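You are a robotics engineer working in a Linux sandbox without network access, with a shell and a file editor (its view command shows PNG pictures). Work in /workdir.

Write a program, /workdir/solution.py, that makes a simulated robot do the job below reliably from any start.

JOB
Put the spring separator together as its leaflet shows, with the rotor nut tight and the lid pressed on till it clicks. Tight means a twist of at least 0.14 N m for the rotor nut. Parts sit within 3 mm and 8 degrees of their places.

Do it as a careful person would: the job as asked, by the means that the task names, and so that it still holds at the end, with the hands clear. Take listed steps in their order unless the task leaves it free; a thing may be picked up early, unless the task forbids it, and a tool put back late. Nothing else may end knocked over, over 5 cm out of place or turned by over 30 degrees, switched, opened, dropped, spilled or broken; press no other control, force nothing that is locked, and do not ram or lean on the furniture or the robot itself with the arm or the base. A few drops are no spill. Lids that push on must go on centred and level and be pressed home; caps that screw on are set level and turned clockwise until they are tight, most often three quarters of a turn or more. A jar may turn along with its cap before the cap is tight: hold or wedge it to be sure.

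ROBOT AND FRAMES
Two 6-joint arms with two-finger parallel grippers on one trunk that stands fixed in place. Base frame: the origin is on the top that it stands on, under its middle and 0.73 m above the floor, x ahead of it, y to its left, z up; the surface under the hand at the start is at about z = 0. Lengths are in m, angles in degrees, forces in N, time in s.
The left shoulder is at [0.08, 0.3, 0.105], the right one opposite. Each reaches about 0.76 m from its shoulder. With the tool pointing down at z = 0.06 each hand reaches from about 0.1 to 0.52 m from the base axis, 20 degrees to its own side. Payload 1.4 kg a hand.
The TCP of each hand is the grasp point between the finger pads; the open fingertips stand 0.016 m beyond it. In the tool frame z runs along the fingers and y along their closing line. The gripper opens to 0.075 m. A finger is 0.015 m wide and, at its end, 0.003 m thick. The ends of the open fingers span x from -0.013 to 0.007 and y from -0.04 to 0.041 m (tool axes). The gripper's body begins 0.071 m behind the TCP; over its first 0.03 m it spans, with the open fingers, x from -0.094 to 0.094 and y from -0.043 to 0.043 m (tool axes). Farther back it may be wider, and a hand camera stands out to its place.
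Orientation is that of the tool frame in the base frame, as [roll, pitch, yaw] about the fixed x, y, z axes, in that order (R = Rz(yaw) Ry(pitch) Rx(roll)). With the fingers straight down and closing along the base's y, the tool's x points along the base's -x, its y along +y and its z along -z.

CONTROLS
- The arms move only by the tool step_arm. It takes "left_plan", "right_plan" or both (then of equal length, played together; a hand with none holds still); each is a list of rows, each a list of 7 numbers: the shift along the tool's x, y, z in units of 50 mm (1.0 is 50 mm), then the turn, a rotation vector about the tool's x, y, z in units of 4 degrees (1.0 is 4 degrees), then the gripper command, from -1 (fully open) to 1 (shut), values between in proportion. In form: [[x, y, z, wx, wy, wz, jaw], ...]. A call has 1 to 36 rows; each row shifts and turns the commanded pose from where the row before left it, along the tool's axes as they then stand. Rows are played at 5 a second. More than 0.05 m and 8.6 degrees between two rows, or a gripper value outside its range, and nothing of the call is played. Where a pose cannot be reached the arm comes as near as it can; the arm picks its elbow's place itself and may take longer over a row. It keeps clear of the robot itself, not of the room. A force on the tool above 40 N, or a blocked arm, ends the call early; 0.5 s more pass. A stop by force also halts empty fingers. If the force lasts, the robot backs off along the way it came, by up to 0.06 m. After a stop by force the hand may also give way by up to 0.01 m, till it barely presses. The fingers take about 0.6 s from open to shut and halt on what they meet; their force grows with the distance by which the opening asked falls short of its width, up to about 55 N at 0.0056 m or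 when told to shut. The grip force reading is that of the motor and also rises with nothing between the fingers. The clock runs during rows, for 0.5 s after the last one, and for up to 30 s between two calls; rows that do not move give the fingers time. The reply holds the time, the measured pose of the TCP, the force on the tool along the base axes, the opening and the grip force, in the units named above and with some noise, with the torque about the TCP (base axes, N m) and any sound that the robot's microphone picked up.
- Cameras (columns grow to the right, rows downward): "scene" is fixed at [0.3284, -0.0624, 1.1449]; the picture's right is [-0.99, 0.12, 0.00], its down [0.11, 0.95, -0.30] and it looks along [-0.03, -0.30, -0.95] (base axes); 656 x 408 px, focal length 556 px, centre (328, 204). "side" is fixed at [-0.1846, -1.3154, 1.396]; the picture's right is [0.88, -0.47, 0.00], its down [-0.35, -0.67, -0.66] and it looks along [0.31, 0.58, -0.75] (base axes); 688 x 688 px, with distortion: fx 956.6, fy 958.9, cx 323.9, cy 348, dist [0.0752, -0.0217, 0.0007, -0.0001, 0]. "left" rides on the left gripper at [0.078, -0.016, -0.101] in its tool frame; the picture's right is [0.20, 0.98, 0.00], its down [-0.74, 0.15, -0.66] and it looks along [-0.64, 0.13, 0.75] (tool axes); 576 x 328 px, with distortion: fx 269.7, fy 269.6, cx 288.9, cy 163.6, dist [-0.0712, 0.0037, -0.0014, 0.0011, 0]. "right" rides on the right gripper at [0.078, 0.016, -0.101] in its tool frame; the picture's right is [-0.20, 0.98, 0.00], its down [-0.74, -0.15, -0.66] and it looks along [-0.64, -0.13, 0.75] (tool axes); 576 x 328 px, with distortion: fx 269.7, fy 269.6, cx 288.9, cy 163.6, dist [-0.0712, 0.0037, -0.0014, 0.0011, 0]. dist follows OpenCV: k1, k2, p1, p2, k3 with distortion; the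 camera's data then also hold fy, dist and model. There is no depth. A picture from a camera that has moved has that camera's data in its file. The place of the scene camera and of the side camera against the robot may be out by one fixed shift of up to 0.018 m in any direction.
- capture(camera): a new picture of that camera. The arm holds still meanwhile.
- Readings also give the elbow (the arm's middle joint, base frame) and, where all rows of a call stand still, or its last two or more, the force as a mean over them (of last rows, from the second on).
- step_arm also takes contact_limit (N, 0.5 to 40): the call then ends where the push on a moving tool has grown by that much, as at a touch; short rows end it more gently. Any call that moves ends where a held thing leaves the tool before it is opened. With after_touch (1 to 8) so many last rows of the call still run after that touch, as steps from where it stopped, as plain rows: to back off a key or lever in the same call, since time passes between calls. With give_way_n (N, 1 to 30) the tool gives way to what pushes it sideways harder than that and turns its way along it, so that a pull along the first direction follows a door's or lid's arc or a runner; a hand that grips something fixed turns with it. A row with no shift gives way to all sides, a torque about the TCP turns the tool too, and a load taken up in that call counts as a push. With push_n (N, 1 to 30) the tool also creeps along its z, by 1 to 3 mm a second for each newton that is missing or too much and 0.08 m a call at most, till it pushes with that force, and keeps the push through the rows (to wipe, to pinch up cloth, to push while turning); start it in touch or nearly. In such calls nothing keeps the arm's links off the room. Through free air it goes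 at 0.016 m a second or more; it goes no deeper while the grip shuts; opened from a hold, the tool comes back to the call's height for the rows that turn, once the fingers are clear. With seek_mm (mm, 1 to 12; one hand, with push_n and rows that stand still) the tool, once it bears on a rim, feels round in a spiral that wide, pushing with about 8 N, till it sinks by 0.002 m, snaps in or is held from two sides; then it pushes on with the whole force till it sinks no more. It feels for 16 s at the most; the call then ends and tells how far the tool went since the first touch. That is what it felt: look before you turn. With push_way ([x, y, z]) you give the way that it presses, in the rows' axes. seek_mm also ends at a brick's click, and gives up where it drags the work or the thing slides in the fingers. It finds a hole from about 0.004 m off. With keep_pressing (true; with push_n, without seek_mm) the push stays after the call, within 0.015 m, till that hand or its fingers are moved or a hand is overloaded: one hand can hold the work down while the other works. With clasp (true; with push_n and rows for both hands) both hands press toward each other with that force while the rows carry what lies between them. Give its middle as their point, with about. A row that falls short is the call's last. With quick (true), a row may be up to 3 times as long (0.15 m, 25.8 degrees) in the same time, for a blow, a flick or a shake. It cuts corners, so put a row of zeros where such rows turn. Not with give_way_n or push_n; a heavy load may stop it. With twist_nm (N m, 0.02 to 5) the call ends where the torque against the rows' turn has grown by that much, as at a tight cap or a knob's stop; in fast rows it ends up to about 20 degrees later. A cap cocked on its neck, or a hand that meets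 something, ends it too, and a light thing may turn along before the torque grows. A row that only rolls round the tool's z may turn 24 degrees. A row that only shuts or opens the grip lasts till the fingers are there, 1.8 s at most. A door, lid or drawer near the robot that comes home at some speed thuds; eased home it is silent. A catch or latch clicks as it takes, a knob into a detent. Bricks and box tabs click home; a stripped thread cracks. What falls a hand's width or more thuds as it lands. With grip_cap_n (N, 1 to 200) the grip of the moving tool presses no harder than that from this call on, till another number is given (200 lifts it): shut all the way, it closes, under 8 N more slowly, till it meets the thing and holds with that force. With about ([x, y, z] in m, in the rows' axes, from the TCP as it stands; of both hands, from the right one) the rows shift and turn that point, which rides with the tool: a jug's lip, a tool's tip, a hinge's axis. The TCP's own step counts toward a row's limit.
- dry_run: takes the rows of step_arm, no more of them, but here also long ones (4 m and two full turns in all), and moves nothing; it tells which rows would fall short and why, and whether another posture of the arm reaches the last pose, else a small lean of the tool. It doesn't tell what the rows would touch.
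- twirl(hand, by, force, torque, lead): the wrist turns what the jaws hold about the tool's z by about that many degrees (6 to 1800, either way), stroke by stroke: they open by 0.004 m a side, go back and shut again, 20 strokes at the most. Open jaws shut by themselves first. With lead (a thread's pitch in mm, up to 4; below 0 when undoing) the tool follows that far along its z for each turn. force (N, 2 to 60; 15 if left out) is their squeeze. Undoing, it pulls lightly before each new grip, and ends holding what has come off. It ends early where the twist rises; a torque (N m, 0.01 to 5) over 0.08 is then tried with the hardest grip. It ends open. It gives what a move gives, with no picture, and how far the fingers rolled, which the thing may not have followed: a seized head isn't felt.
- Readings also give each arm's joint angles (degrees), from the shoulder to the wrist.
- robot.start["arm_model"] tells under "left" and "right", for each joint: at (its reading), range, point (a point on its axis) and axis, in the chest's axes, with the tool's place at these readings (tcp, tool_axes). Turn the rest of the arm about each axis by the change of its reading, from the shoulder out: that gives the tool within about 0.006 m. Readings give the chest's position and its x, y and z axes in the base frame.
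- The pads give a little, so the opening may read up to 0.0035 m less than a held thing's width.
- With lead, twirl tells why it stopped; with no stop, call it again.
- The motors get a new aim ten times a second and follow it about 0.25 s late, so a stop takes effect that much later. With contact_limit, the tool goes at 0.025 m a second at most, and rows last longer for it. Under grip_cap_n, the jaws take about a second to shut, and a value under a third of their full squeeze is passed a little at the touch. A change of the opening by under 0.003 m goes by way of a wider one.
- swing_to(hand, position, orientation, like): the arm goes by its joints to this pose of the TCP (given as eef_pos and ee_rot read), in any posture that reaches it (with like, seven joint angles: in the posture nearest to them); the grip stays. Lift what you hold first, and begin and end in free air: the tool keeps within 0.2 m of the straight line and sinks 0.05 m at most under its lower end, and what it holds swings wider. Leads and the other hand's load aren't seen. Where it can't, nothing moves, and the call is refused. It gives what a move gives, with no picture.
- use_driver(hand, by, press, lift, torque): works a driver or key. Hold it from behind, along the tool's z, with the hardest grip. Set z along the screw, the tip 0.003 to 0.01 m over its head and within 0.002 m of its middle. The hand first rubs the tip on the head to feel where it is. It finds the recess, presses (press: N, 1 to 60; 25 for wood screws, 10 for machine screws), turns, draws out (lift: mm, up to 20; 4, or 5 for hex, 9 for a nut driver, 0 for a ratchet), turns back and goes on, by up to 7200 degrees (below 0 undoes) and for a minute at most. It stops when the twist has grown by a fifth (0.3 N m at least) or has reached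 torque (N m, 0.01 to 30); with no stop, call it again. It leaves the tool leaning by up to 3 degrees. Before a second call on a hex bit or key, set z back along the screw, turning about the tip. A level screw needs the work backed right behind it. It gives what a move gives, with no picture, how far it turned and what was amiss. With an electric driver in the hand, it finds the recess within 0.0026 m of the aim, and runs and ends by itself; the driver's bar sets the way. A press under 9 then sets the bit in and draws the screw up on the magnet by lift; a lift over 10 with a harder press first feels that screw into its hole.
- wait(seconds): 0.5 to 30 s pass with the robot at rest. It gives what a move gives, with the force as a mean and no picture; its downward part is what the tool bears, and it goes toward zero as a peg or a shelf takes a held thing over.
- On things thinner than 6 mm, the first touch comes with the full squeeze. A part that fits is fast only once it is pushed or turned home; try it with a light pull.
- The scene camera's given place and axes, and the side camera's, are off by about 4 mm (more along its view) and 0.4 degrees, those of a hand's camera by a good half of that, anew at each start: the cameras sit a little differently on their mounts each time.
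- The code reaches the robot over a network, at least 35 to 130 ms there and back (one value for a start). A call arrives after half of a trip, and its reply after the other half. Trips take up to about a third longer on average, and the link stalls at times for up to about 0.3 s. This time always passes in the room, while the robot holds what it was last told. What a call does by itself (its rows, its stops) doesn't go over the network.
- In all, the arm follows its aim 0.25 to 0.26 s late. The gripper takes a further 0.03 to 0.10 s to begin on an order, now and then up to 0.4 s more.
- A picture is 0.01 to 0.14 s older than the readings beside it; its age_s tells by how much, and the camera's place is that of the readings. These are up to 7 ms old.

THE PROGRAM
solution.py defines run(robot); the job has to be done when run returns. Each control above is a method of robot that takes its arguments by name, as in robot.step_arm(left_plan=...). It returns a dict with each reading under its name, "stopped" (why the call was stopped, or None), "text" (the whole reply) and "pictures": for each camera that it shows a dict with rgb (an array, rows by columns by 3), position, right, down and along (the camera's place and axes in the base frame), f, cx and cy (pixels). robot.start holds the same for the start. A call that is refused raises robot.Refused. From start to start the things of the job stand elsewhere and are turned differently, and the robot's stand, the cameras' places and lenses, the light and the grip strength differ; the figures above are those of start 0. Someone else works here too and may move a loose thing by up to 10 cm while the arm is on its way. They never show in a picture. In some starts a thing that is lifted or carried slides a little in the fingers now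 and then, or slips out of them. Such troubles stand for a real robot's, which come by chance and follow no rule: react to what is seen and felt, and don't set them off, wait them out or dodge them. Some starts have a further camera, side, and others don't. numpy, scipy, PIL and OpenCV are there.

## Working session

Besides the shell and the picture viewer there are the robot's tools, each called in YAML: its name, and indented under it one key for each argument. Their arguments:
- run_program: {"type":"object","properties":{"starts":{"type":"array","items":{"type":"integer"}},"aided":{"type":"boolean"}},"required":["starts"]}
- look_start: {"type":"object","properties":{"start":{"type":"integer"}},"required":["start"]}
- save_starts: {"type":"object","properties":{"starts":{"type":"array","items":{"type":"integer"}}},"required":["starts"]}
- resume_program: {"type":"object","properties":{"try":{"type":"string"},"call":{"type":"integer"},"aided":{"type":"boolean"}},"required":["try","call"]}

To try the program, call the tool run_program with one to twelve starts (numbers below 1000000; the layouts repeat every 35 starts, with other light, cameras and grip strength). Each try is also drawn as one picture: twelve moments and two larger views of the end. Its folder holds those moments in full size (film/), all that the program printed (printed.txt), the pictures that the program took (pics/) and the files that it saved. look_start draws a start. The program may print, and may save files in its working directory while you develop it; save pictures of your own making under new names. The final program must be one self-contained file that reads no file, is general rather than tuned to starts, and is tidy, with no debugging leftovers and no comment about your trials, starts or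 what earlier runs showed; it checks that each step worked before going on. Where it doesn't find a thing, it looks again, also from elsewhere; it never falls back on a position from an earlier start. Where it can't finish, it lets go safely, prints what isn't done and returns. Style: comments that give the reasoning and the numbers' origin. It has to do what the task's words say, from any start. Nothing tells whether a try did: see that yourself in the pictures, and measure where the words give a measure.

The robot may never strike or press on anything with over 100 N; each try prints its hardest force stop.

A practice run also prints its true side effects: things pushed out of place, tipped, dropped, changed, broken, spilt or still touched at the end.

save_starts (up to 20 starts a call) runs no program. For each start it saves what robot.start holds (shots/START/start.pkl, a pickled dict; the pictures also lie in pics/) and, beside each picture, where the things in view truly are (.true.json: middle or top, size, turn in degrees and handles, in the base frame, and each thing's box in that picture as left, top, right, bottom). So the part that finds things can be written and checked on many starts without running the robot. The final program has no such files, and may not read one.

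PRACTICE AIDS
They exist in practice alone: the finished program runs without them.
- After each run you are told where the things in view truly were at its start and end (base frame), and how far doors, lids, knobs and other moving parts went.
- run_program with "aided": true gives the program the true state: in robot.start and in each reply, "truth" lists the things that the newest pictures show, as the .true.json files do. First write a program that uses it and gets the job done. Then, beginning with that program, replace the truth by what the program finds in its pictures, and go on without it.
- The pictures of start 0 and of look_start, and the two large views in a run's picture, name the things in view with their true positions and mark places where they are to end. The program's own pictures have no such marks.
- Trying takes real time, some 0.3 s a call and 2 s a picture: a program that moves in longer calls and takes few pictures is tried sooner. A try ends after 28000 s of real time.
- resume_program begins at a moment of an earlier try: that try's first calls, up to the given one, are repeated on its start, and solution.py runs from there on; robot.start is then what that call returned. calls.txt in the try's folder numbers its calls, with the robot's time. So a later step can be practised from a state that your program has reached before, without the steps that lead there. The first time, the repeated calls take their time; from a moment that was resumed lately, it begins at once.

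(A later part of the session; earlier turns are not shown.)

View /workdir/dev/m.png

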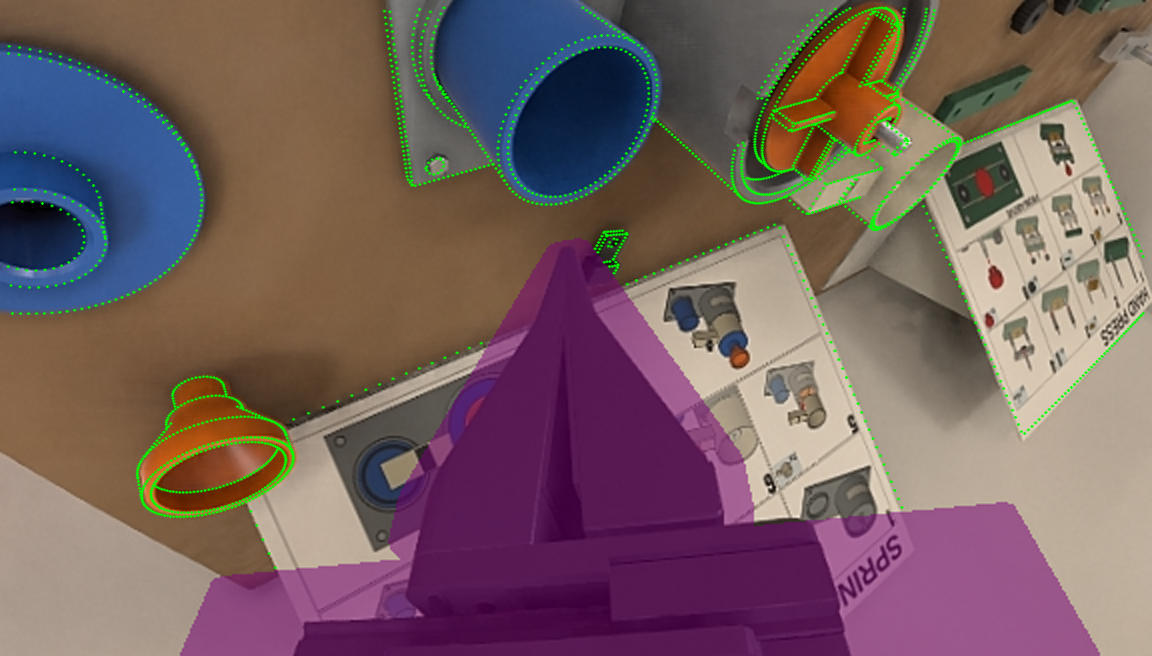

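```bash
cd /workdir; wc -l src/*.py; cat src/p8_work.py
```

```text
   89 src/p1_math.py
  192 src/p2_shapes.py
  264 src/p3_view.py
  301 src/p4_arm.py
  184 src/p5_world.py
  171 src/p6_look.py
  267 src/p7_plan.py
  431 src/p8_work.py
   90 src/p9_debug.py
 1989 total
# ---------------------------------------------------------------- the work

class Insertion:
    """Small moves of a held part at its seat. Heights are those of its foot over the seat."""

    def __init__(self, world, arm, turned):
        self.world, self.arm, self.part, self.turned = world, arm, arm.load, turned

    @property
    def seat(self):
        return self.part.place @ self.turned

    @property
    def offset(self):
        """How the part lies to its seat: x, y, its height, and its turns."""
        return twist_of(inverse(self.seat) @ self.arm.pose @ self.arm.grip)

    @property
    def height(self):
        return self.offset[2]

    def joints(self, height, offsets=np.zeros(6)):
        arm = self.arm
        return arm.joints_for(arm.eased(self.seat @ shift(height * Z) @ motion(offsets) @ inverse(arm.grip)))

    def note(self, what):
        arm = self.arm
        log('   ' + what, self.offset, 'F', arm.force, 'M', arm.torque, 'lag', arm.joints - arm.aim, 'open %.1f' % arm.opening)

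    def look(self):
        view = self.world.look(self.arm)
        self.world.follow_load(view)
        return view

    def hover(self, height):
        """Go to this height; gives how far to the side the part then is."""
        self.arm.play(self.arm.joint_line(self.arm.aim, self.joints(height), 6))
        self.note('hover %.1f' % height)
        return length(self.offset[:2])

    def centre(self, entry):
        """Bring the part onto its mark, just over an entry. The joints stick and slip, so it takes a few goes."""
        self.hover(entry + 7)
        self.look()
        for height in (3.5, 2, 1.5, 1.5, 1.5, 1.5):
            if self.hover(entry + height) < 0.5 and height < 3:
                return

    @staticmethod
    def rub(radius):
        """Offsets that spiral out to this radius and back, with as many degrees of twist to and fro."""
        t = np.linspace(0, 1, 8 * int(radius) + 9)[1:] if radius else np.ones(2)
        rounds = 2 * np.pi * t * (int(radius) + 1)
        swell = radius * np.minimum(1.25 * t, 5 - 5 * t)
        return swell[:, None] * np.c_[np.cos(rounds), np.sin(rounds), np.zeros((len(t), 3)), np.sin(0.6 * rounds)]

    def press(self, force, radius=0):
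        """Push straight down with about this force, rubbing round meanwhile."""
        self.arm.play(self.joints(self.height, self.rub(radius)) + self.arm.springs(-force * Z), free=False)
        self.note('press %.1f %.1f' % (force, radius))

    def enter(self, entry):
        """Get the part past an entry."""
        for _ in range(3):
            self.centre(entry)
            self.arm.play(self.joints(entry - 4, self.rub(0)), free=False)
            self.note('down')
            for radius in (0, 3, 5, None):
                if self.height < entry - 2.5:
                    return
                if radius is not None:
                    self.press(2.5, radius)
        raise Setback('the %s does not go in' % self.part.name)

    def bed(self, height):
        """Take the part down to about this height, and rub it harder where it sticks."""
        self.arm.play(self.arm.joint_line(self.arm.aim, self.joints(height - 1.5), 3), free=False)
        self.note('bed')
        for force, radius in ((2.5, 0), (4, 2), (7, 4)):
            self.press(force, radius)
            if self.height < height + 2:
                return
        raise Setback('the %s sticks on its way in' % self.part.name)

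    def slot(self, entry):
        """Lower the gate into the chute.

        Under 1 N on the overhanging chute tips the loose drum, and the arm can't feel that little. So
        the blade goes down by short steps, and the camera tells whether the chute went down with it.
        """
        drum = self.part.carrier
        for radius in (1, 2, 2, 3, 3):
            self.centre(entry)
            level, seat = drum.pose, self.seat
            for depth in (1, 2.5, 4, 5.5):
                self.arm.play(self.joints(entry - depth, self.rub(radius * (depth < 2))))
                seen = self.look().fits[drum]
                self.note('slot %.1f' % depth); log('   drum', twist_of(inverse(level) @ drum.pose))
                if not seen or angle_between(level[:3, 2], drum.pose[:3, 2]) > 2.5:
                    break
                if self.height < entry - 3.5:
                    for height in (entry - 8, 5, 2):  # it drops the rest when let go
                        self.hover(height)
                    return
            self.arm.line(seat @ shift((entry + 7) * Z) @ inverse(self.arm.grip))
            self.world.search_seat(self.world.view(self.arm), drum)
        raise Setback('the gate does not go in')

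    def stroke(self, yaws):
        """Turn the nut through these angles; tells whether it came tight."""
        arm = self.arm

        def twist(yaws, **options):
            offsets = np.outer(yaws - yaws[-1], np.eye(6)[5])
            self.turned = turn(Z, yaws[-1])
            done = arm.play(self.joints(self.height, offsets) + arm.springs(-2.5 * Z), free=False, **options)
            self.note('twist %.0f' % yaws[-1])
            return done

        if twist(yaws, twist_nm=0.15):
            return False
        yaw = yaws[-1] + self.offset[5] % 360
        for lead in LEADS:
            if yaw - lead < yaws[-1]:
                return False
            twist(np.full(3, yaw - lead))
            yaw = yaw - lead + self.offset[5]
            if lead in (3, 5, 8): log('TRUE', truth(self.world.robot.capture(camera=arm.name), 'rotor nut', 'orange rotor'))
        return True

    def click(self):
        """Press the lid until it clicks; tells whether it did."""
        for force in (5, 8, 11, 14, 17, 20, 24, 28):
            self.press(force)
            if extra(self.arm.reply):
                return True
        return True

LEADS = (1, 1.5, 2, 2, 2.5, 2.5, 3, 3, 3.5, 4, 5, 6, 8)


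class Fitter:
    def __init__(self, robot):
        self.world = World(robot)
        self.planner = Planner(self.world)
        self.calibrated = set()

    # ------------------------------------------------------------ looking

    def travel(self, arm, joints):
        if not arm.play(self.planner.way(arm, joints)):
            arm.barred.append(joints)
            raise Setback('the %s arm was stopped on its way' % arm.name)

    def park(self, arm, swing=0):
        """Draw the arm in; the idle one also swings outward, clear of the other's reach."""
        self.travel(arm, np.r_[swing if arm is self.world.main else 70 * np.sign(arm.foot[1]), DRAWN_IN, 0])

    def look_from_above(self):
        for camera in self.world.cameras:
            self.world.look(camera, search=True)

    def take_stock(self):
        world = self.world
        for camera in world.cameras:
            world.look(camera, world.robot.start['pictures'][camera.name], search=True)
        for arm in world.arms[::-1]:
            self.park(arm)
        if len(world.things) < 11:
            self.look_from_above()

    def inspect(self, arm, point, distances=(220, 260), apart=0):
        """Look at a point from the nearest posture that lies `apart` degrees from the present one or more."""
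        postures = self.planner.vantages(arm, point, distances)
        far = np.abs(postures - arm.joints).max(1)
        if not (far >= apart).any():
            raise Setback('the %s hand gets no view of %s' % (arm.name, point.round()))
        self.travel(arm, postures[np.where(far >= apart, far, np.inf).argmin()])
        return self.world.look(arm, search=True)

    def find(self, thing):
        """Look for a thing with the arms drawn aside one way and the other, then from close by."""
        world = self.world
        for swing in (0, 50, -50):
            for arm in world.arms:
                self.park(arm, swing)
            self.look_from_above()
            if thing.spot:
                return
            if swing == 0 and thing in world.parts and thing.carrier.seated and thing.let_downs:
                if world.search_seat(self.inspect(world.main, apply(thing.place, thing.shape.middle[None])[0]), thing):
                    thing.seated = thing.in_place
                if thing.spot:
                    return
        points = [np.array([x, y, 20.0]) for x in (200, 380) for y in range(-550, 200, 150)]
        for point in thing.let_downs[-1:] + points:
            arm = min(world.arms, key=lambda arm: length(arm.foot - point))
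            if len(self.planner.vantages(arm, point * [1, 1, 0], (280, 340))):
                self.inspect(arm, point * [1, 1, 0], (280, 340))
                self.park(arm)
            if thing.spot:
                return
        raise Setback('the %s is nowhere to be seen' % thing.name)

    def calibrate(self, arm, thing):
        """Look at a thing from postures that differ as much as they can: this shows the arm's errors."""
        postures = self.planner.vantages(arm, thing.middle, (210, 250), 35)
        if len(postures):
            chosen = [np.abs(postures - arm.joints).max(1).argmin()]
            for _ in range(6):
                chosen.append(length((postures[:, None] - postures[chosen]) * [1, 1, 1, 1, 1, 0.5]).min(1).argmax())
            for joints in sorted(postures[chosen], key=lambda joints: joints[5]):
                self.travel(arm, joints)
                self.world.look(arm)
        self.calibrated.add(arm)

    def verify(self, part, view):
        """Make sure that a part lies in its seat; where it doesn't, it counts as loose again."""
        world = self.world
        if view.fits.get(part) and part.in_place:
            return
        # One view says little about depth, so a doubt is settled by two more.
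        middle = apply(part.place, part.shape.middle[None])[0]
        for _ in range(2):
            view = self.inspect(world.main, middle, apart=40)
            seen = view.fits.get(part) or world.search_seat(view, part)
            log('verify', part.name, bool(seen), twist_of(inverse(part.place) @ part.pose))
            if seen and part.in_place:
                return
        part.seated = False
        if not seen:
            part.lost(part.place)
        raise Setback('the %s is not in its seat' % part.name)

    # ------------------------------------------------------------ handling

    def draw_back(self, arm):
        arm.line(arm.eased(arm.pose @ shift(-0.7 * BACK * Z)))

    def grasp(self, arm, part, hold):
        def tool():
            return part.pose @ hold.turned @ hold.grasp.pose

        planned, arm.gap = tool(), hold.gap
        self.travel(arm, arm.joints_for(arm.eased(planned @ shift(-0.7 * BACK * Z))))
        # A last look: the part or a neighbour may have been moved meanwhile.
        seen = self.world.look(arm, search=True).fits.get(part)
        if not part.spot or length((tool() - planned)[:3, 3]) > 6:
            raise Setback('the %s is not where it was' % part.name)
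        if not seen and not part.spot.doubted:
            part.spot.doubted = True
            part.spot.seen_by.discard(arm)
            raise Setback('the %s wants a second look' % part.name)
        if self.planner.clearance(arm, arm.joints_for(tool())[None], self.planner.scene(gone=[part]), hold.gap)[0] < 1:
            raise Setback('something is in the way of the hand')
        arm.settle(tool() @ shift(-14 * Z), 2)
        arm.settle(tool(), 1.2)
        off = twist_of(inverse(arm.pose) @ tool())
        arm.shut()
        log('shut', off, arm.opening, twist_of(inverse(arm.pose) @ tool()))
        if abs(arm.opening - hold.grasp.width + 1.5) > 4:  # the pads give by up to 3.5 mm
            arm.open(hold.gap)
            self.draw_back(arm)
            part.spot.seen_by.discard(arm)
            raise Setback('the fingers missed the ' + part.name)
        # The pads centre the part and square it up; along them it stays where it was.
        arm.load, part.spot = part, None
        arm.grip = motion(off * [1, 0, 1, 0, 1, 0]) @ inverse(hold.turned @ hold.grasp.pose)

    def lift(self, arm):
        for rider in self.world.parts:
            if rider.carrier is arm.load and rider.seated:
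                rider.lost(rider.pose)
        arm.line(arm.eased(shift(RISE * Z) @ arm.told))
        self.world.follow_load(self.world.look(arm))

    def holding(self, arm, place, rise):
        """The cost of bringing the load to a place as it is held, and the hold for that."""
        grasp = Grasp(inverse(arm.grip), arm.opening, 0)
        return Station(self.planner, arm, arm.load, place, rise, self.planner.scene(), [grasp]).carry()

    def bring(self, arm, place, rise):
        """Carry the load to `rise` over a place; gives the hold that suits the arm best there."""
        for _ in range(3):
            hold = self.holding(arm, place, rise)[1]
            if not hold:
                break
            self.travel(arm, arm.joints_for(arm.eased(shift(rise * Z) @ place @ hold.turned @ hold.grasp.pose)))
            self.world.follow_load(self.world.look(arm))
            slid = twist_of(arm.grip @ hold.grasp.pose)
            if length(slid[:3]) < 3 and length(slid[3:]) < 4:
                return hold
        raise Setback('the %s cannot be put there as it is held' % arm.load.name)

    def release(self, arm, gap, spot):
        arm.load.spot = spot
        arm.open(gap)
        self.draw_back(arm)
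        return self.world.look(arm)

    def put_down(self, arm, place):
        hold = self.bring(arm, place, RISE)
        place = place @ hold.turned
        arm.settle(shift(5 * Z) @ place @ inverse(arm.grip), 2)
        arm.line(shift(-7 * Z) @ arm.told, free=False)
        self.release(arm, hold.gap, Spot(place, STANDING * [0.1, 0.1, 1, 1, 1, 0.2]))
        if arm is not self.world.main:
            self.park(arm)

    def set_aside(self, arm):
        """Put the load down wherever it can be as it is held; if need be, from a few millimetres up."""
        for drop in (0, 4, 8):
            places = [shift(drop * Z) @ place for place in self.planner.free_places(arm.load)]
            cost, place = min(((self.holding(arm, place, RISE)[0], place) for place in places),
                              key=lambda pair: pair[0], default=(np.inf, None))
            if cost < np.inf:
                return self.put_down(arm, place)
        raise Setback('there is no place to put the %s down' % arm.load.name)

    # ------------------------------------------------------------ fitting

    def insert(self, arm):
        part, world = arm.load, self.world
        hold = self.bring(arm, part.place, part.over)
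        job = Insertion(world, arm, hold.turned)
        yaws = self.planner.strokes(arm, part, 6, inverse(arm.grip)) if part is world.nut else ()
        if len(yaws):
            job.turned = turn(Z, yaws[0])
        try:
            job.hover(part.over)
            for entry in part.entries:
                (job.slot if part is world.gate else job.enter)(entry)
            if part is not world.gate:
                job.bed(5 if part.slack else 0)
        except Setback:
            if arm.load:
                job.hover(part.over)
            raise
        part.seated = True
        if len(yaws):  # the first stroke starts the thread while the nut is still held level
            job.stroke(yaws)
        if part is world.lid:
            part.slack = not job.click()
        log('seated', part.name, job.offset)
        height = np.clip(job.height, 0, 7) * part.slack
        view = self.release(arm, hold.gap, Spot(job.seat @ shift(height * Z), SEATED))
        log('released', part.name, twist_of(inverse(job.seat) @ part.pose))
        self.verify(part, view)

    def tighten(self, arm, nut):
        """Screw the nut down, stroke by stroke. The thread takes about five turns."""
        # One height serves all strokes, as the pads are longer than the nut's travel.
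        grasps = [grasp for grasp in nut.grasps if grasp.cost == 0 and grasp.pose[2, 2] < -0.85]
        runs = [self.planner.strokes(arm, nut, 2, grasp.pose) for grasp in grasps]
        grasp, yaws = max(zip(grasps, runs), key=lambda pair: len(pair[1]) + 50 * -pair[0].pose[2, 2])
        if len(yaws) < 5:
            raise Setback('the arm cannot turn the nut')
        log('tighten', yaws[0], yaws[-1], grasp.pose[2, 2])
        tools = nut.place @ shift(2 * Z) @ turn(Z, yaws) @ grasp.pose
        arm.gap = NUT_GAP
        self.travel(arm, arm.joints_for(arm.eased(tools[0] @ shift(-0.7 * BACK * Z))))
        for _ in range(3600 // (yaws[0] - yaws[-1])):
            arm.settle(tools[0], 1.5)
            arm.shut()
            if abs(arm.opening - grasp.width + 1.5) > 4:
                arm.open(NUT_GAP)
                break
            arm.load, arm.grip = nut, inverse(grasp.pose)
            job = Insertion(self.world, arm, turn(Z, yaws[0]))
            nut.slack = not job.stroke(yaws)
            arm.open(NUT_GAP)
            if not nut.slack:
                break
            arm.play(arm.joints_for(tools[length((tools - arm.pose)[:, :3, 0]).argmin()::-1]))
        self.draw_back(arm)
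        nut.spot = Spot(nut.place, SEATED * [1, 1, 3, 1, 1, 1])
        view = self.world.look(arm)
        log('tightened', twist_of(inverse(nut.place) @ nut.pose))
        if nut.slack:
            raise Setback('the nut does not come tight')
        self.verify(nut, view)

    def advance(self):
        """Take the next step that is wanting; tells whether there was one."""
        world = self.world
        for arm in world.arms:
            if arm.load:
                self.set_aside(arm)
        if not world.base.spot:
            self.find(world.base)
        if world.main not in self.calibrated:
            self.calibrate(world.main, world.base)
        part = next((part for part in world.parts if part.slack or not part.seated), None)
        if not part:
            return False
        if not part.spot:
            self.find(part)
        elif part.seated and part is world.nut:
            self.tighten(world.main, part)
        else:
            arm, part, hold, stop = self.planner.next_move(part)
            log('ERRAND', arm.name, part.name, 'seat' if stop is None else stop[:3, 3], 'w', hold.grasp.width, 'gap', hold.gap, 'down %.2f' % -(part.pose @ hold.turned @ hold.grasp.pose)[2, 2], 't', arm.reply['t'])
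            if arm not in self.calibrated:
                self.calibrate(arm, part)
            elif arm not in part.spot.seen_by:
                self.inspect(arm, part.middle)
            else:
                self.grasp(arm, part, hold)
                self.lift(arm)
                self.insert(arm) if stop is None else self.put_down(arm, stop)
        return True


def main(robot, fitter=None):
    if not fitter:
        fitter = Fitter(robot)
        fitter.take_stock()
    setbacks = 0
    for _ in range(60):
        checkpoint(fitter)
        try:
            if not fitter.advance():
                break
        except (Setback, robot.Refused) as setback:
            log('SETBACK', setback); print(setback)
            setbacks += 1
            if setbacks > 6:
                break
    fitter.park(fitter.world.main)
    print('not done:', [part.name for part in fitter.world.parts if part.slack or not part.seated])
```

```bash
cd /workdir; cat src/p4_arm.py
```

```text
# ---------------------------------------------------------------- cameras and arms

class FixedCamera:
    """The scene or side camera: up to 18 mm and about 0.4 degrees from its given place."""

    def __init__(self, name, picture):
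        self.name = name
        self.given = frame([picture['right'], picture['down'], picture['along']], picture['position'])
        self.spread = np.array([10, 10, 10, 0.4, 0.4, 0.4])
        self.errors = np.zeros(6)

    def camera(self, joints, errors):
        return self.given @ motion(errors + 0 * joints)


def finger_points():
    """One finger, with y counted outward from its pad: a plate, 12 mm wide and 3 thick at the tip.

    Its front edge is straight, its back slants at 45 degrees and it thickens
    toward the root, as side pictures of the gripper show.
    """
    points = []
    for z in (16, 13, 10, 6, 2, -3, -9, -16, -24, -32, -42, -52, -60):
        back = np.interp(-z, [-16, 32, 42], [-9, -58, -92])
        thick = np.interp(-z, [-16, 17, 52], [3, 10, 27])
        for x in np.linspace(back, 4, 2 + int((4 - back) / (5 if z > -10 else 10))):
            points += [(x, 0, z), (x, thick, z)]
    return np.array(points)


FINGER = finger_points()
TIP = 16       # the fingertips, beyond the TCP
TIP_MIDDLE = -2.5  # their middle, along the tool's x
STIFFNESS = np.array([80, 80, 80, 40, 10, 10])  # of the joints, in N m per radian
WIDEST = 75    # the full opening
PALM = np.array([(x, y, -72, 15) for x in (-82, -58, -34, -10) for y in (-40, -14, 14, 40)]
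                + [(-44, 0, z, 31) for z in (-100, -130, -160, -190)])
PALM_FACE = np.array([(x, y, z) for x in (-94, -4) for y in (-66, 66) for z in (-62, -90)])
# The post between the arms: a round foot, then a tube that leans back.
POLE = np.array([(0, 0, z, 54) for z in (10, 40)] + [(-0.36 * (z - 90), 0, z, 34) for z in range(90, 600, 35)])


class Chain:
    """The kinematics of one arm as its readings have them."""

    def __init__(self, start, side):
        model, chest = start['arm_model'][side], np.array(start['chest position'])
        real = [i for i, (low, high) in enumerate(model['range']) if high > low]
        self.at, self.limits = np.array(model['at'])[real], np.array(model['range'])[real]
        self.points = P = 1000 * (np.array(model['point'])[real] + chest)
        self.axes = A = unit(np.array(model['axis'])[real])
        self.tool = frame(model['tool_axes'], np.array(model['tcp']) + chest)
        # A turning base, three parallel hinges, and two wrist axes that meet: this has a closed inverse.
        wrist = P[5] + A[5] * ((P[4] - P[5]) @ A[5])
        self.wrist = apply(inverse(self.tool), wrist[None])[0]
        out = unit((wrist - P[0]) * [1, 1, 0])
        across = np.cross(Z, out)
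        self.shoulder = (P[1] - P[0]) @ out, P[1][2]
        self.links = [length(np.cross(P[i + 1] - P[i], across)) for i in (1, 2)]
        self.links.append(abs((wrist - P[3]) @ np.cross(across, A[4])))
        pointing = self.tool[:3, 2]
        self.signs = np.sign([A[0] @ Z, *(A[1:4] @ across), A[4] @ np.cross(pointing, across), A[5] @ pointing])
        self.zero = self.at - self.signs * self._angles(self.tool)
        # Balls that hold the links, each with the joint that carries it; the wrist's motor stands out along its axis.
        balls = [(0, P[0] * [1, 1, 0] + h * Z, 42) for h in (30, 70, 110)]
        balls += [(i, P[i] + t * (P[i + 1] - P[i]), 38) for i in (1, 2) for t in np.linspace(0, 1, 7)]
        above = np.cross(unit(P[3] - P[2]), across)  # the forearm leaves the elbow 60 mm above this line
        balls += [(2, P[2] + t * (P[3] - P[2]) + 60 * (1 - t) * above, 38) for t in (0.15, 0.35, 0.55)]
        balls += [(3, wrist + d * unit(P[4] - wrist), 33) for d in (45, 75)]
        self.carriers, self.balls, self.radii = map(np.array, zip(*balls))

    def _angles(self, T):
        R = T[..., :3, :3]
        wrist = T[..., :3, 3] + R @ self.wrist - self.points[0] * [1, 1, 0]
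        out = unit(wrist * [1, 1, 0])
        across, pointing = np.cross(Z, out), R[..., 2]
        pitch = np.arctan2((pointing * out).sum(-1), -pointing[..., 2])
        aside = np.arcsin(np.clip((pointing * across).sum(-1), -1, 1))
        upper, fore, last = self.links
        r = length(wrist[..., :2]) - last * np.sin(pitch) - self.shoulder[0]
        h = wrist[..., 2] + last * np.cos(pitch) - self.shoulder[1]
        span = np.hypot(r, h)
        with np.errstate(invalid='ignore'):
            lift = np.arctan2(r, h) - np.arccos((upper ** 2 + span ** 2 - fore ** 2) / (2 * upper * span))
            elbow = np.arccos((span ** 2 - upper ** 2 - fore ** 2) / (2 * upper * fore))
        hinge = out * np.cos(pitch)[..., None] + Z * np.sin(pitch)[..., None]
        roll = np.arctan2((R[..., 1] * hinge).sum(-1), -(R[..., 0] * hinge).sum(-1))
        swing = np.arctan2(out[..., 1], out[..., 0])
        return np.degrees(np.stack([swing, lift, elbow, np.pi - pitch - lift - elbow, aside, roll], -1))

    def joints_for(self, T):
        """The joint angles for tool poses; NaN where the arm is too short."""
        return self.zero + self.signs * self._angles(T)

    def margin(self, joints):
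        """Degrees to the nearest end of a joint."""
        return np.nan_to_num(np.minimum(joints - self.limits[:, 0], self.limits[:, 1] - joints).min(-1), nan=-99)

    def moved(self, joints):
        """How each link has moved since the start."""
        F = turn(self.axes, joints - self.at)
        F[..., :3, 3] = self.points - (F[..., :3, :3] @ self.points[..., None])[..., 0]
        for i in range(1, 6):
            F[..., i, :, :] = F[..., i - 1, :, :] @ F[..., i, :, :]
        return F

    def forward(self, joints):
        return self.moved(joints)[..., 5, :, :] @ self.tool

    def loads(self, joints):
        """The torque of the arm's own weight on each joint (N m), from rough masses of the links."""
        F, P = self.moved(joints), self.points
        masses = np.array([0, 1.2, 1.0, 0.45, 0.4, 0.7])
        middles = np.vstack([(P[:-1] + P[1:]) / 2, apply(self.tool, np.array([[-40.0, 0, -100]]))])
        middles, points = (apply(F, p[:, None])[..., 0, :] for p in (middles, P))
        beyond = np.triu(np.ones((6, 6))) * masses
        levers = beyond @ middles - beyond.sum(1)[:, None] * points
        axes = (F[..., :3, :3] @ self.axes[..., None])[..., 0]
        return (axes * np.cross(levers, -9.81e-3 * Z)).sum(-1)


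class Arm:
    """An arm with what is known of its errors. Poses here are true ones; the robot gets them as it reads them."""

    # The errors, with how large they may be: the foot's shift and tilt, each
    # joint's zero, how much it gives per N m, and the camera's seat on the hand.
    FOOT, ZERO, GIVE, SEAT = slice(0, 6), slice(6, 12), slice(12, 18), slice(18, 24)
    spread = np.array([6, 6, 3, 0.6, 0.6, 0.01,
                       1, 1, 1, 3, 3, 3,
                       0.001, 0.1, 0.1, 0.4, 0.4, 0.4,
                       2, 2, 4, 0.4, 0.4, 0.4])

    def __init__(self, robot, side):
        self.robot, self.name = robot, side
        self.chain = Chain(robot.start, side)
        picture = robot.start['pictures'][side]
        self.seat = inverse(self.chain.tool) @ frame(
            [picture['right'], picture['down'], picture['along']], picture['position'])
        lens = self.seat[:3, 3] - 12 * self.seat[:3, 2]
        stalk = [(*(lens * [t, t, 1]), 8) for t in (0, 0.2, 0.4, 0.6)]
        self.body = np.vstack([PALM, stalk, [(*lens, 21)]])
        self.foot = self.chain.points[0] * [1, 1, 0]
        self.errors = np.zeros(len(self.spread))
        self.gap = WIDEST   # the opening that is asked for
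        self.load = None    # the thing in the fingers
        self.grip = None    # and its pose in the tool's frame
        self.barred = []    # postures at which it was stopped
        self.read(robot.start)
        self.aim = self.joints  # where the motors' command would bring the joints in free air

    def read(self, reply):
        self.reply = reply
        R = Rotation.from_euler('xyz', reply[self.name + '_ee_rot'], degrees=True).as_matrix()
        self.joints = self.chain.joints_for(frame(R.T, reply[self.name + '_eef_pos']))
        self.opening = 1000 * reply[self.name + '_opening']
        self.force = np.array(reply[self.name + '_ft_force'])
        self.torque = np.array(reply[self.name + '_ft_torque'])

    def _bent(self, joints, errors):
        return joints + errors[..., self.ZERO] + errors[..., self.GIVE] * self.chain.loads(joints)

    def _stand(self, errors):
        return shift(self.foot) @ motion(errors[..., self.FOOT]) @ shift(-self.foot)

    def tool(self, joints, errors=None):
        errors = self.errors if errors is None else errors
        return self._stand(errors) @ self.chain.forward(self._bent(joints, errors))

    def camera(self, joints, errors):
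        return self.tool(joints, errors) @ self.seat @ motion(errors[..., self.SEAT])

    @property
    def pose(self):
        return self.tool(self.joints)

    @property
    def told(self):
        """Where the tool would be if nothing held the soft joints back."""
        return self.tool(self.aim)

    @property
    def eye(self):
        """The camera's pose in the tool's frame."""
        return self.seat @ motion(self.errors[self.SEAT])

    def joints_for(self, T):
        """The readings at which the tool truly is at T."""
        bent = self.chain.joints_for(inverse(self._stand(self.errors)) @ T)
        known = np.nan_to_num(bent)
        joints = known
        for _ in range(3):
            joints = joints + known - self._bent(joints, self.errors)
        return joints + 0 * bent

    def eased(self, T, pivot=None):
        """T, tipped outward just enough for the wrist's range, which ends first high up.

        The pivot (tool frame) stays put: the load's foot, or else the fingertips.
        """
        if pivot is None:
            pivot = self.grip[:3, 3] if self.load else TIP * Z
        point = T[..., :3, 3] + (T[..., :3, :3] @ pivot[..., None])[..., 0]
        axis, tip, eased = np.cross(unit((point - self.foot) * [1, 1, 0]), Z), 0, T
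        for _ in range(3):
            over = np.nan_to_num(self.joints_for(eased)[..., 3] - self.chain.limits[3, 1] + 2)
            tip = np.clip(tip + over / 1.5, 0, 10)  # a degree of lean unbends the wrist by about 1.5
            eased = shift(point) @ turn(axis, tip) @ shift(-point) @ T
        return eased

    def link_balls(self, joints):
        F = self._stand(self.errors) @ self.chain.moved(self._bent(joints, self.errors))
        return apply(F[..., self.chain.carriers, :, :], self.chain.balls[:, None])[..., 0, :]

    @staticmethod
    def fingers(gap):
        one = FINGER + gap / 2 * Y
        return one, one * [1, -1, 1]

    def hand(self, gap):
        """Balls (x, y, z, radius) that stand for the hand, in the tool's frame."""
        points = np.vstack(self.fingers(gap))
        return np.vstack([np.c_[points, np.zeros(len(points))], self.body])

    def outside(self):
        """The same for the hand as it is, with its load."""
        if not self.load:
            return self.hand(self.gap)
        points = apply(self.grip, self.load.shape.points[::6])
        return np.vstack([np.c_[points, np.zeros(len(points))], self.hand(self.opening)])

    def balls(self):
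        """Balls for the whole arm as it stands, in the base frame."""
        hand = self.hand(self.opening)
        return np.vstack([np.c_[apply(self.pose, hand[:, :3]), hand[:, 3]],
                          np.c_[self.link_balls(self.joints), self.chain.radii]])

    def springs(self, force, torque=0 * Z):
        """How far the joints' command has to lead them (degrees) to press on the load's foot like this (N, N m)."""
        F = self.chain.moved(self.joints)
        axes, points = (F[:, :3, :3] @ self.chain.axes[..., None])[..., 0], apply(F, self.chain.points[:, None])[:, 0]
        levers = ((self.pose @ self.grip)[:3, 3] - points) / 1000
        return np.degrees((axes * (np.cross(levers, force) + torque)).sum(1) / STIFFNESS)

    def play(self, path, free=True, **options):
        """Go through these joint readings; tells whether the last was reached without a stop.

        Rows are relative, so the command itself never shows. But whatever the joints miss
        it by in `free` air is sag, drift or friction, and the next move makes up for most of it.
        """
        path = np.reshape(path, (-1, 6))
        if self.chain.margin(path).min() < -1:
            raise Setback('the %s arm does not reach that far' % self.name)
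        path = np.vstack([self.aim, np.clip(path, *self.chain.limits.T)])
        poses = self.chain.forward(np.vstack([self.aim] + [self.joint_line(a, b, 45) for a, b in zip(path, path[1:])]))
        steps = twist_of(inverse(poses[:-1]) @ poses[1:]) / [50, 50, 50, 4, 4, 4]
        rows = np.c_[steps, np.full(len(steps), 1 - 2 * self.gap / WIDEST)].tolist()
        for first in range(0, len(rows), 36):
            before = self.opening
            self.read(self.robot.step_arm(**{self.name + '_plan': rows[first:first + 36]}, **options))
            if self.reply['stopped'] or extra(self.reply): log('REPLY', self.reply['stopped'], extra(self.reply), 'open', self.opening)
            if self.load and before > 8 > self.opening:
                part, self.load, self.aim = self.load, None, self.joints
                part.lost(self.pose @ self.grip)
                raise Setback('the %s slipped out' % part.name)
            if self.reply['stopped'] or any('out of reach' in key for key in self.reply):
                self.aim = self.joints
                return False
        self.aim = path[-1] + 0.7 * free * (self.joints - path[-1])
        return True

    def line(self, goal, step=6, **options):
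        """Tell the tool to go straight to a pose, by `step` mm (or degrees) a row at most."""
        told = self.told
        count = int(length(twist_of(inverse(told) @ goal).reshape(2, 3)).max() / step) + 1
        return self.play(self.joints_for(between(told, goal, np.arange(1, count + 1) / count)), **options)

    def settle(self, goal, within):
        """Go to a pose in free air, and again until the tool is that near to it."""
        goal = self.eased(goal)
        for _ in range(6):
            self.line(goal)
            if length((goal - self.pose)[:3, 3]) < within:
                return

    def shut(self):
        self.gap = 0
        self.play([self.aim] * 2, free=False)

    def open(self, gap):
        """Let go, after easing off: a hand that still pressed would jump."""
        self.play(self.joints, free=False)
        self.gap, self.load = gap, None
        self.play([self.aim] * 2, free=False)

    def joint_line(self, start, end, step=30):
        """Readings from `start` to `end`, so close that no row goes over `step` mm or 8.2 degrees."""
        poses = self.chain.forward(np.linspace(start, end, 21))
        moves = twist_of(inverse(poses[:-1]) @ poses[1:])
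        count = 20 * max(length(moves[:, :3]).max() / step, length(moves[:, 3:]).max() / 8.2)
        return np.linspace(start, end, int(count) + 2)[1:]
```

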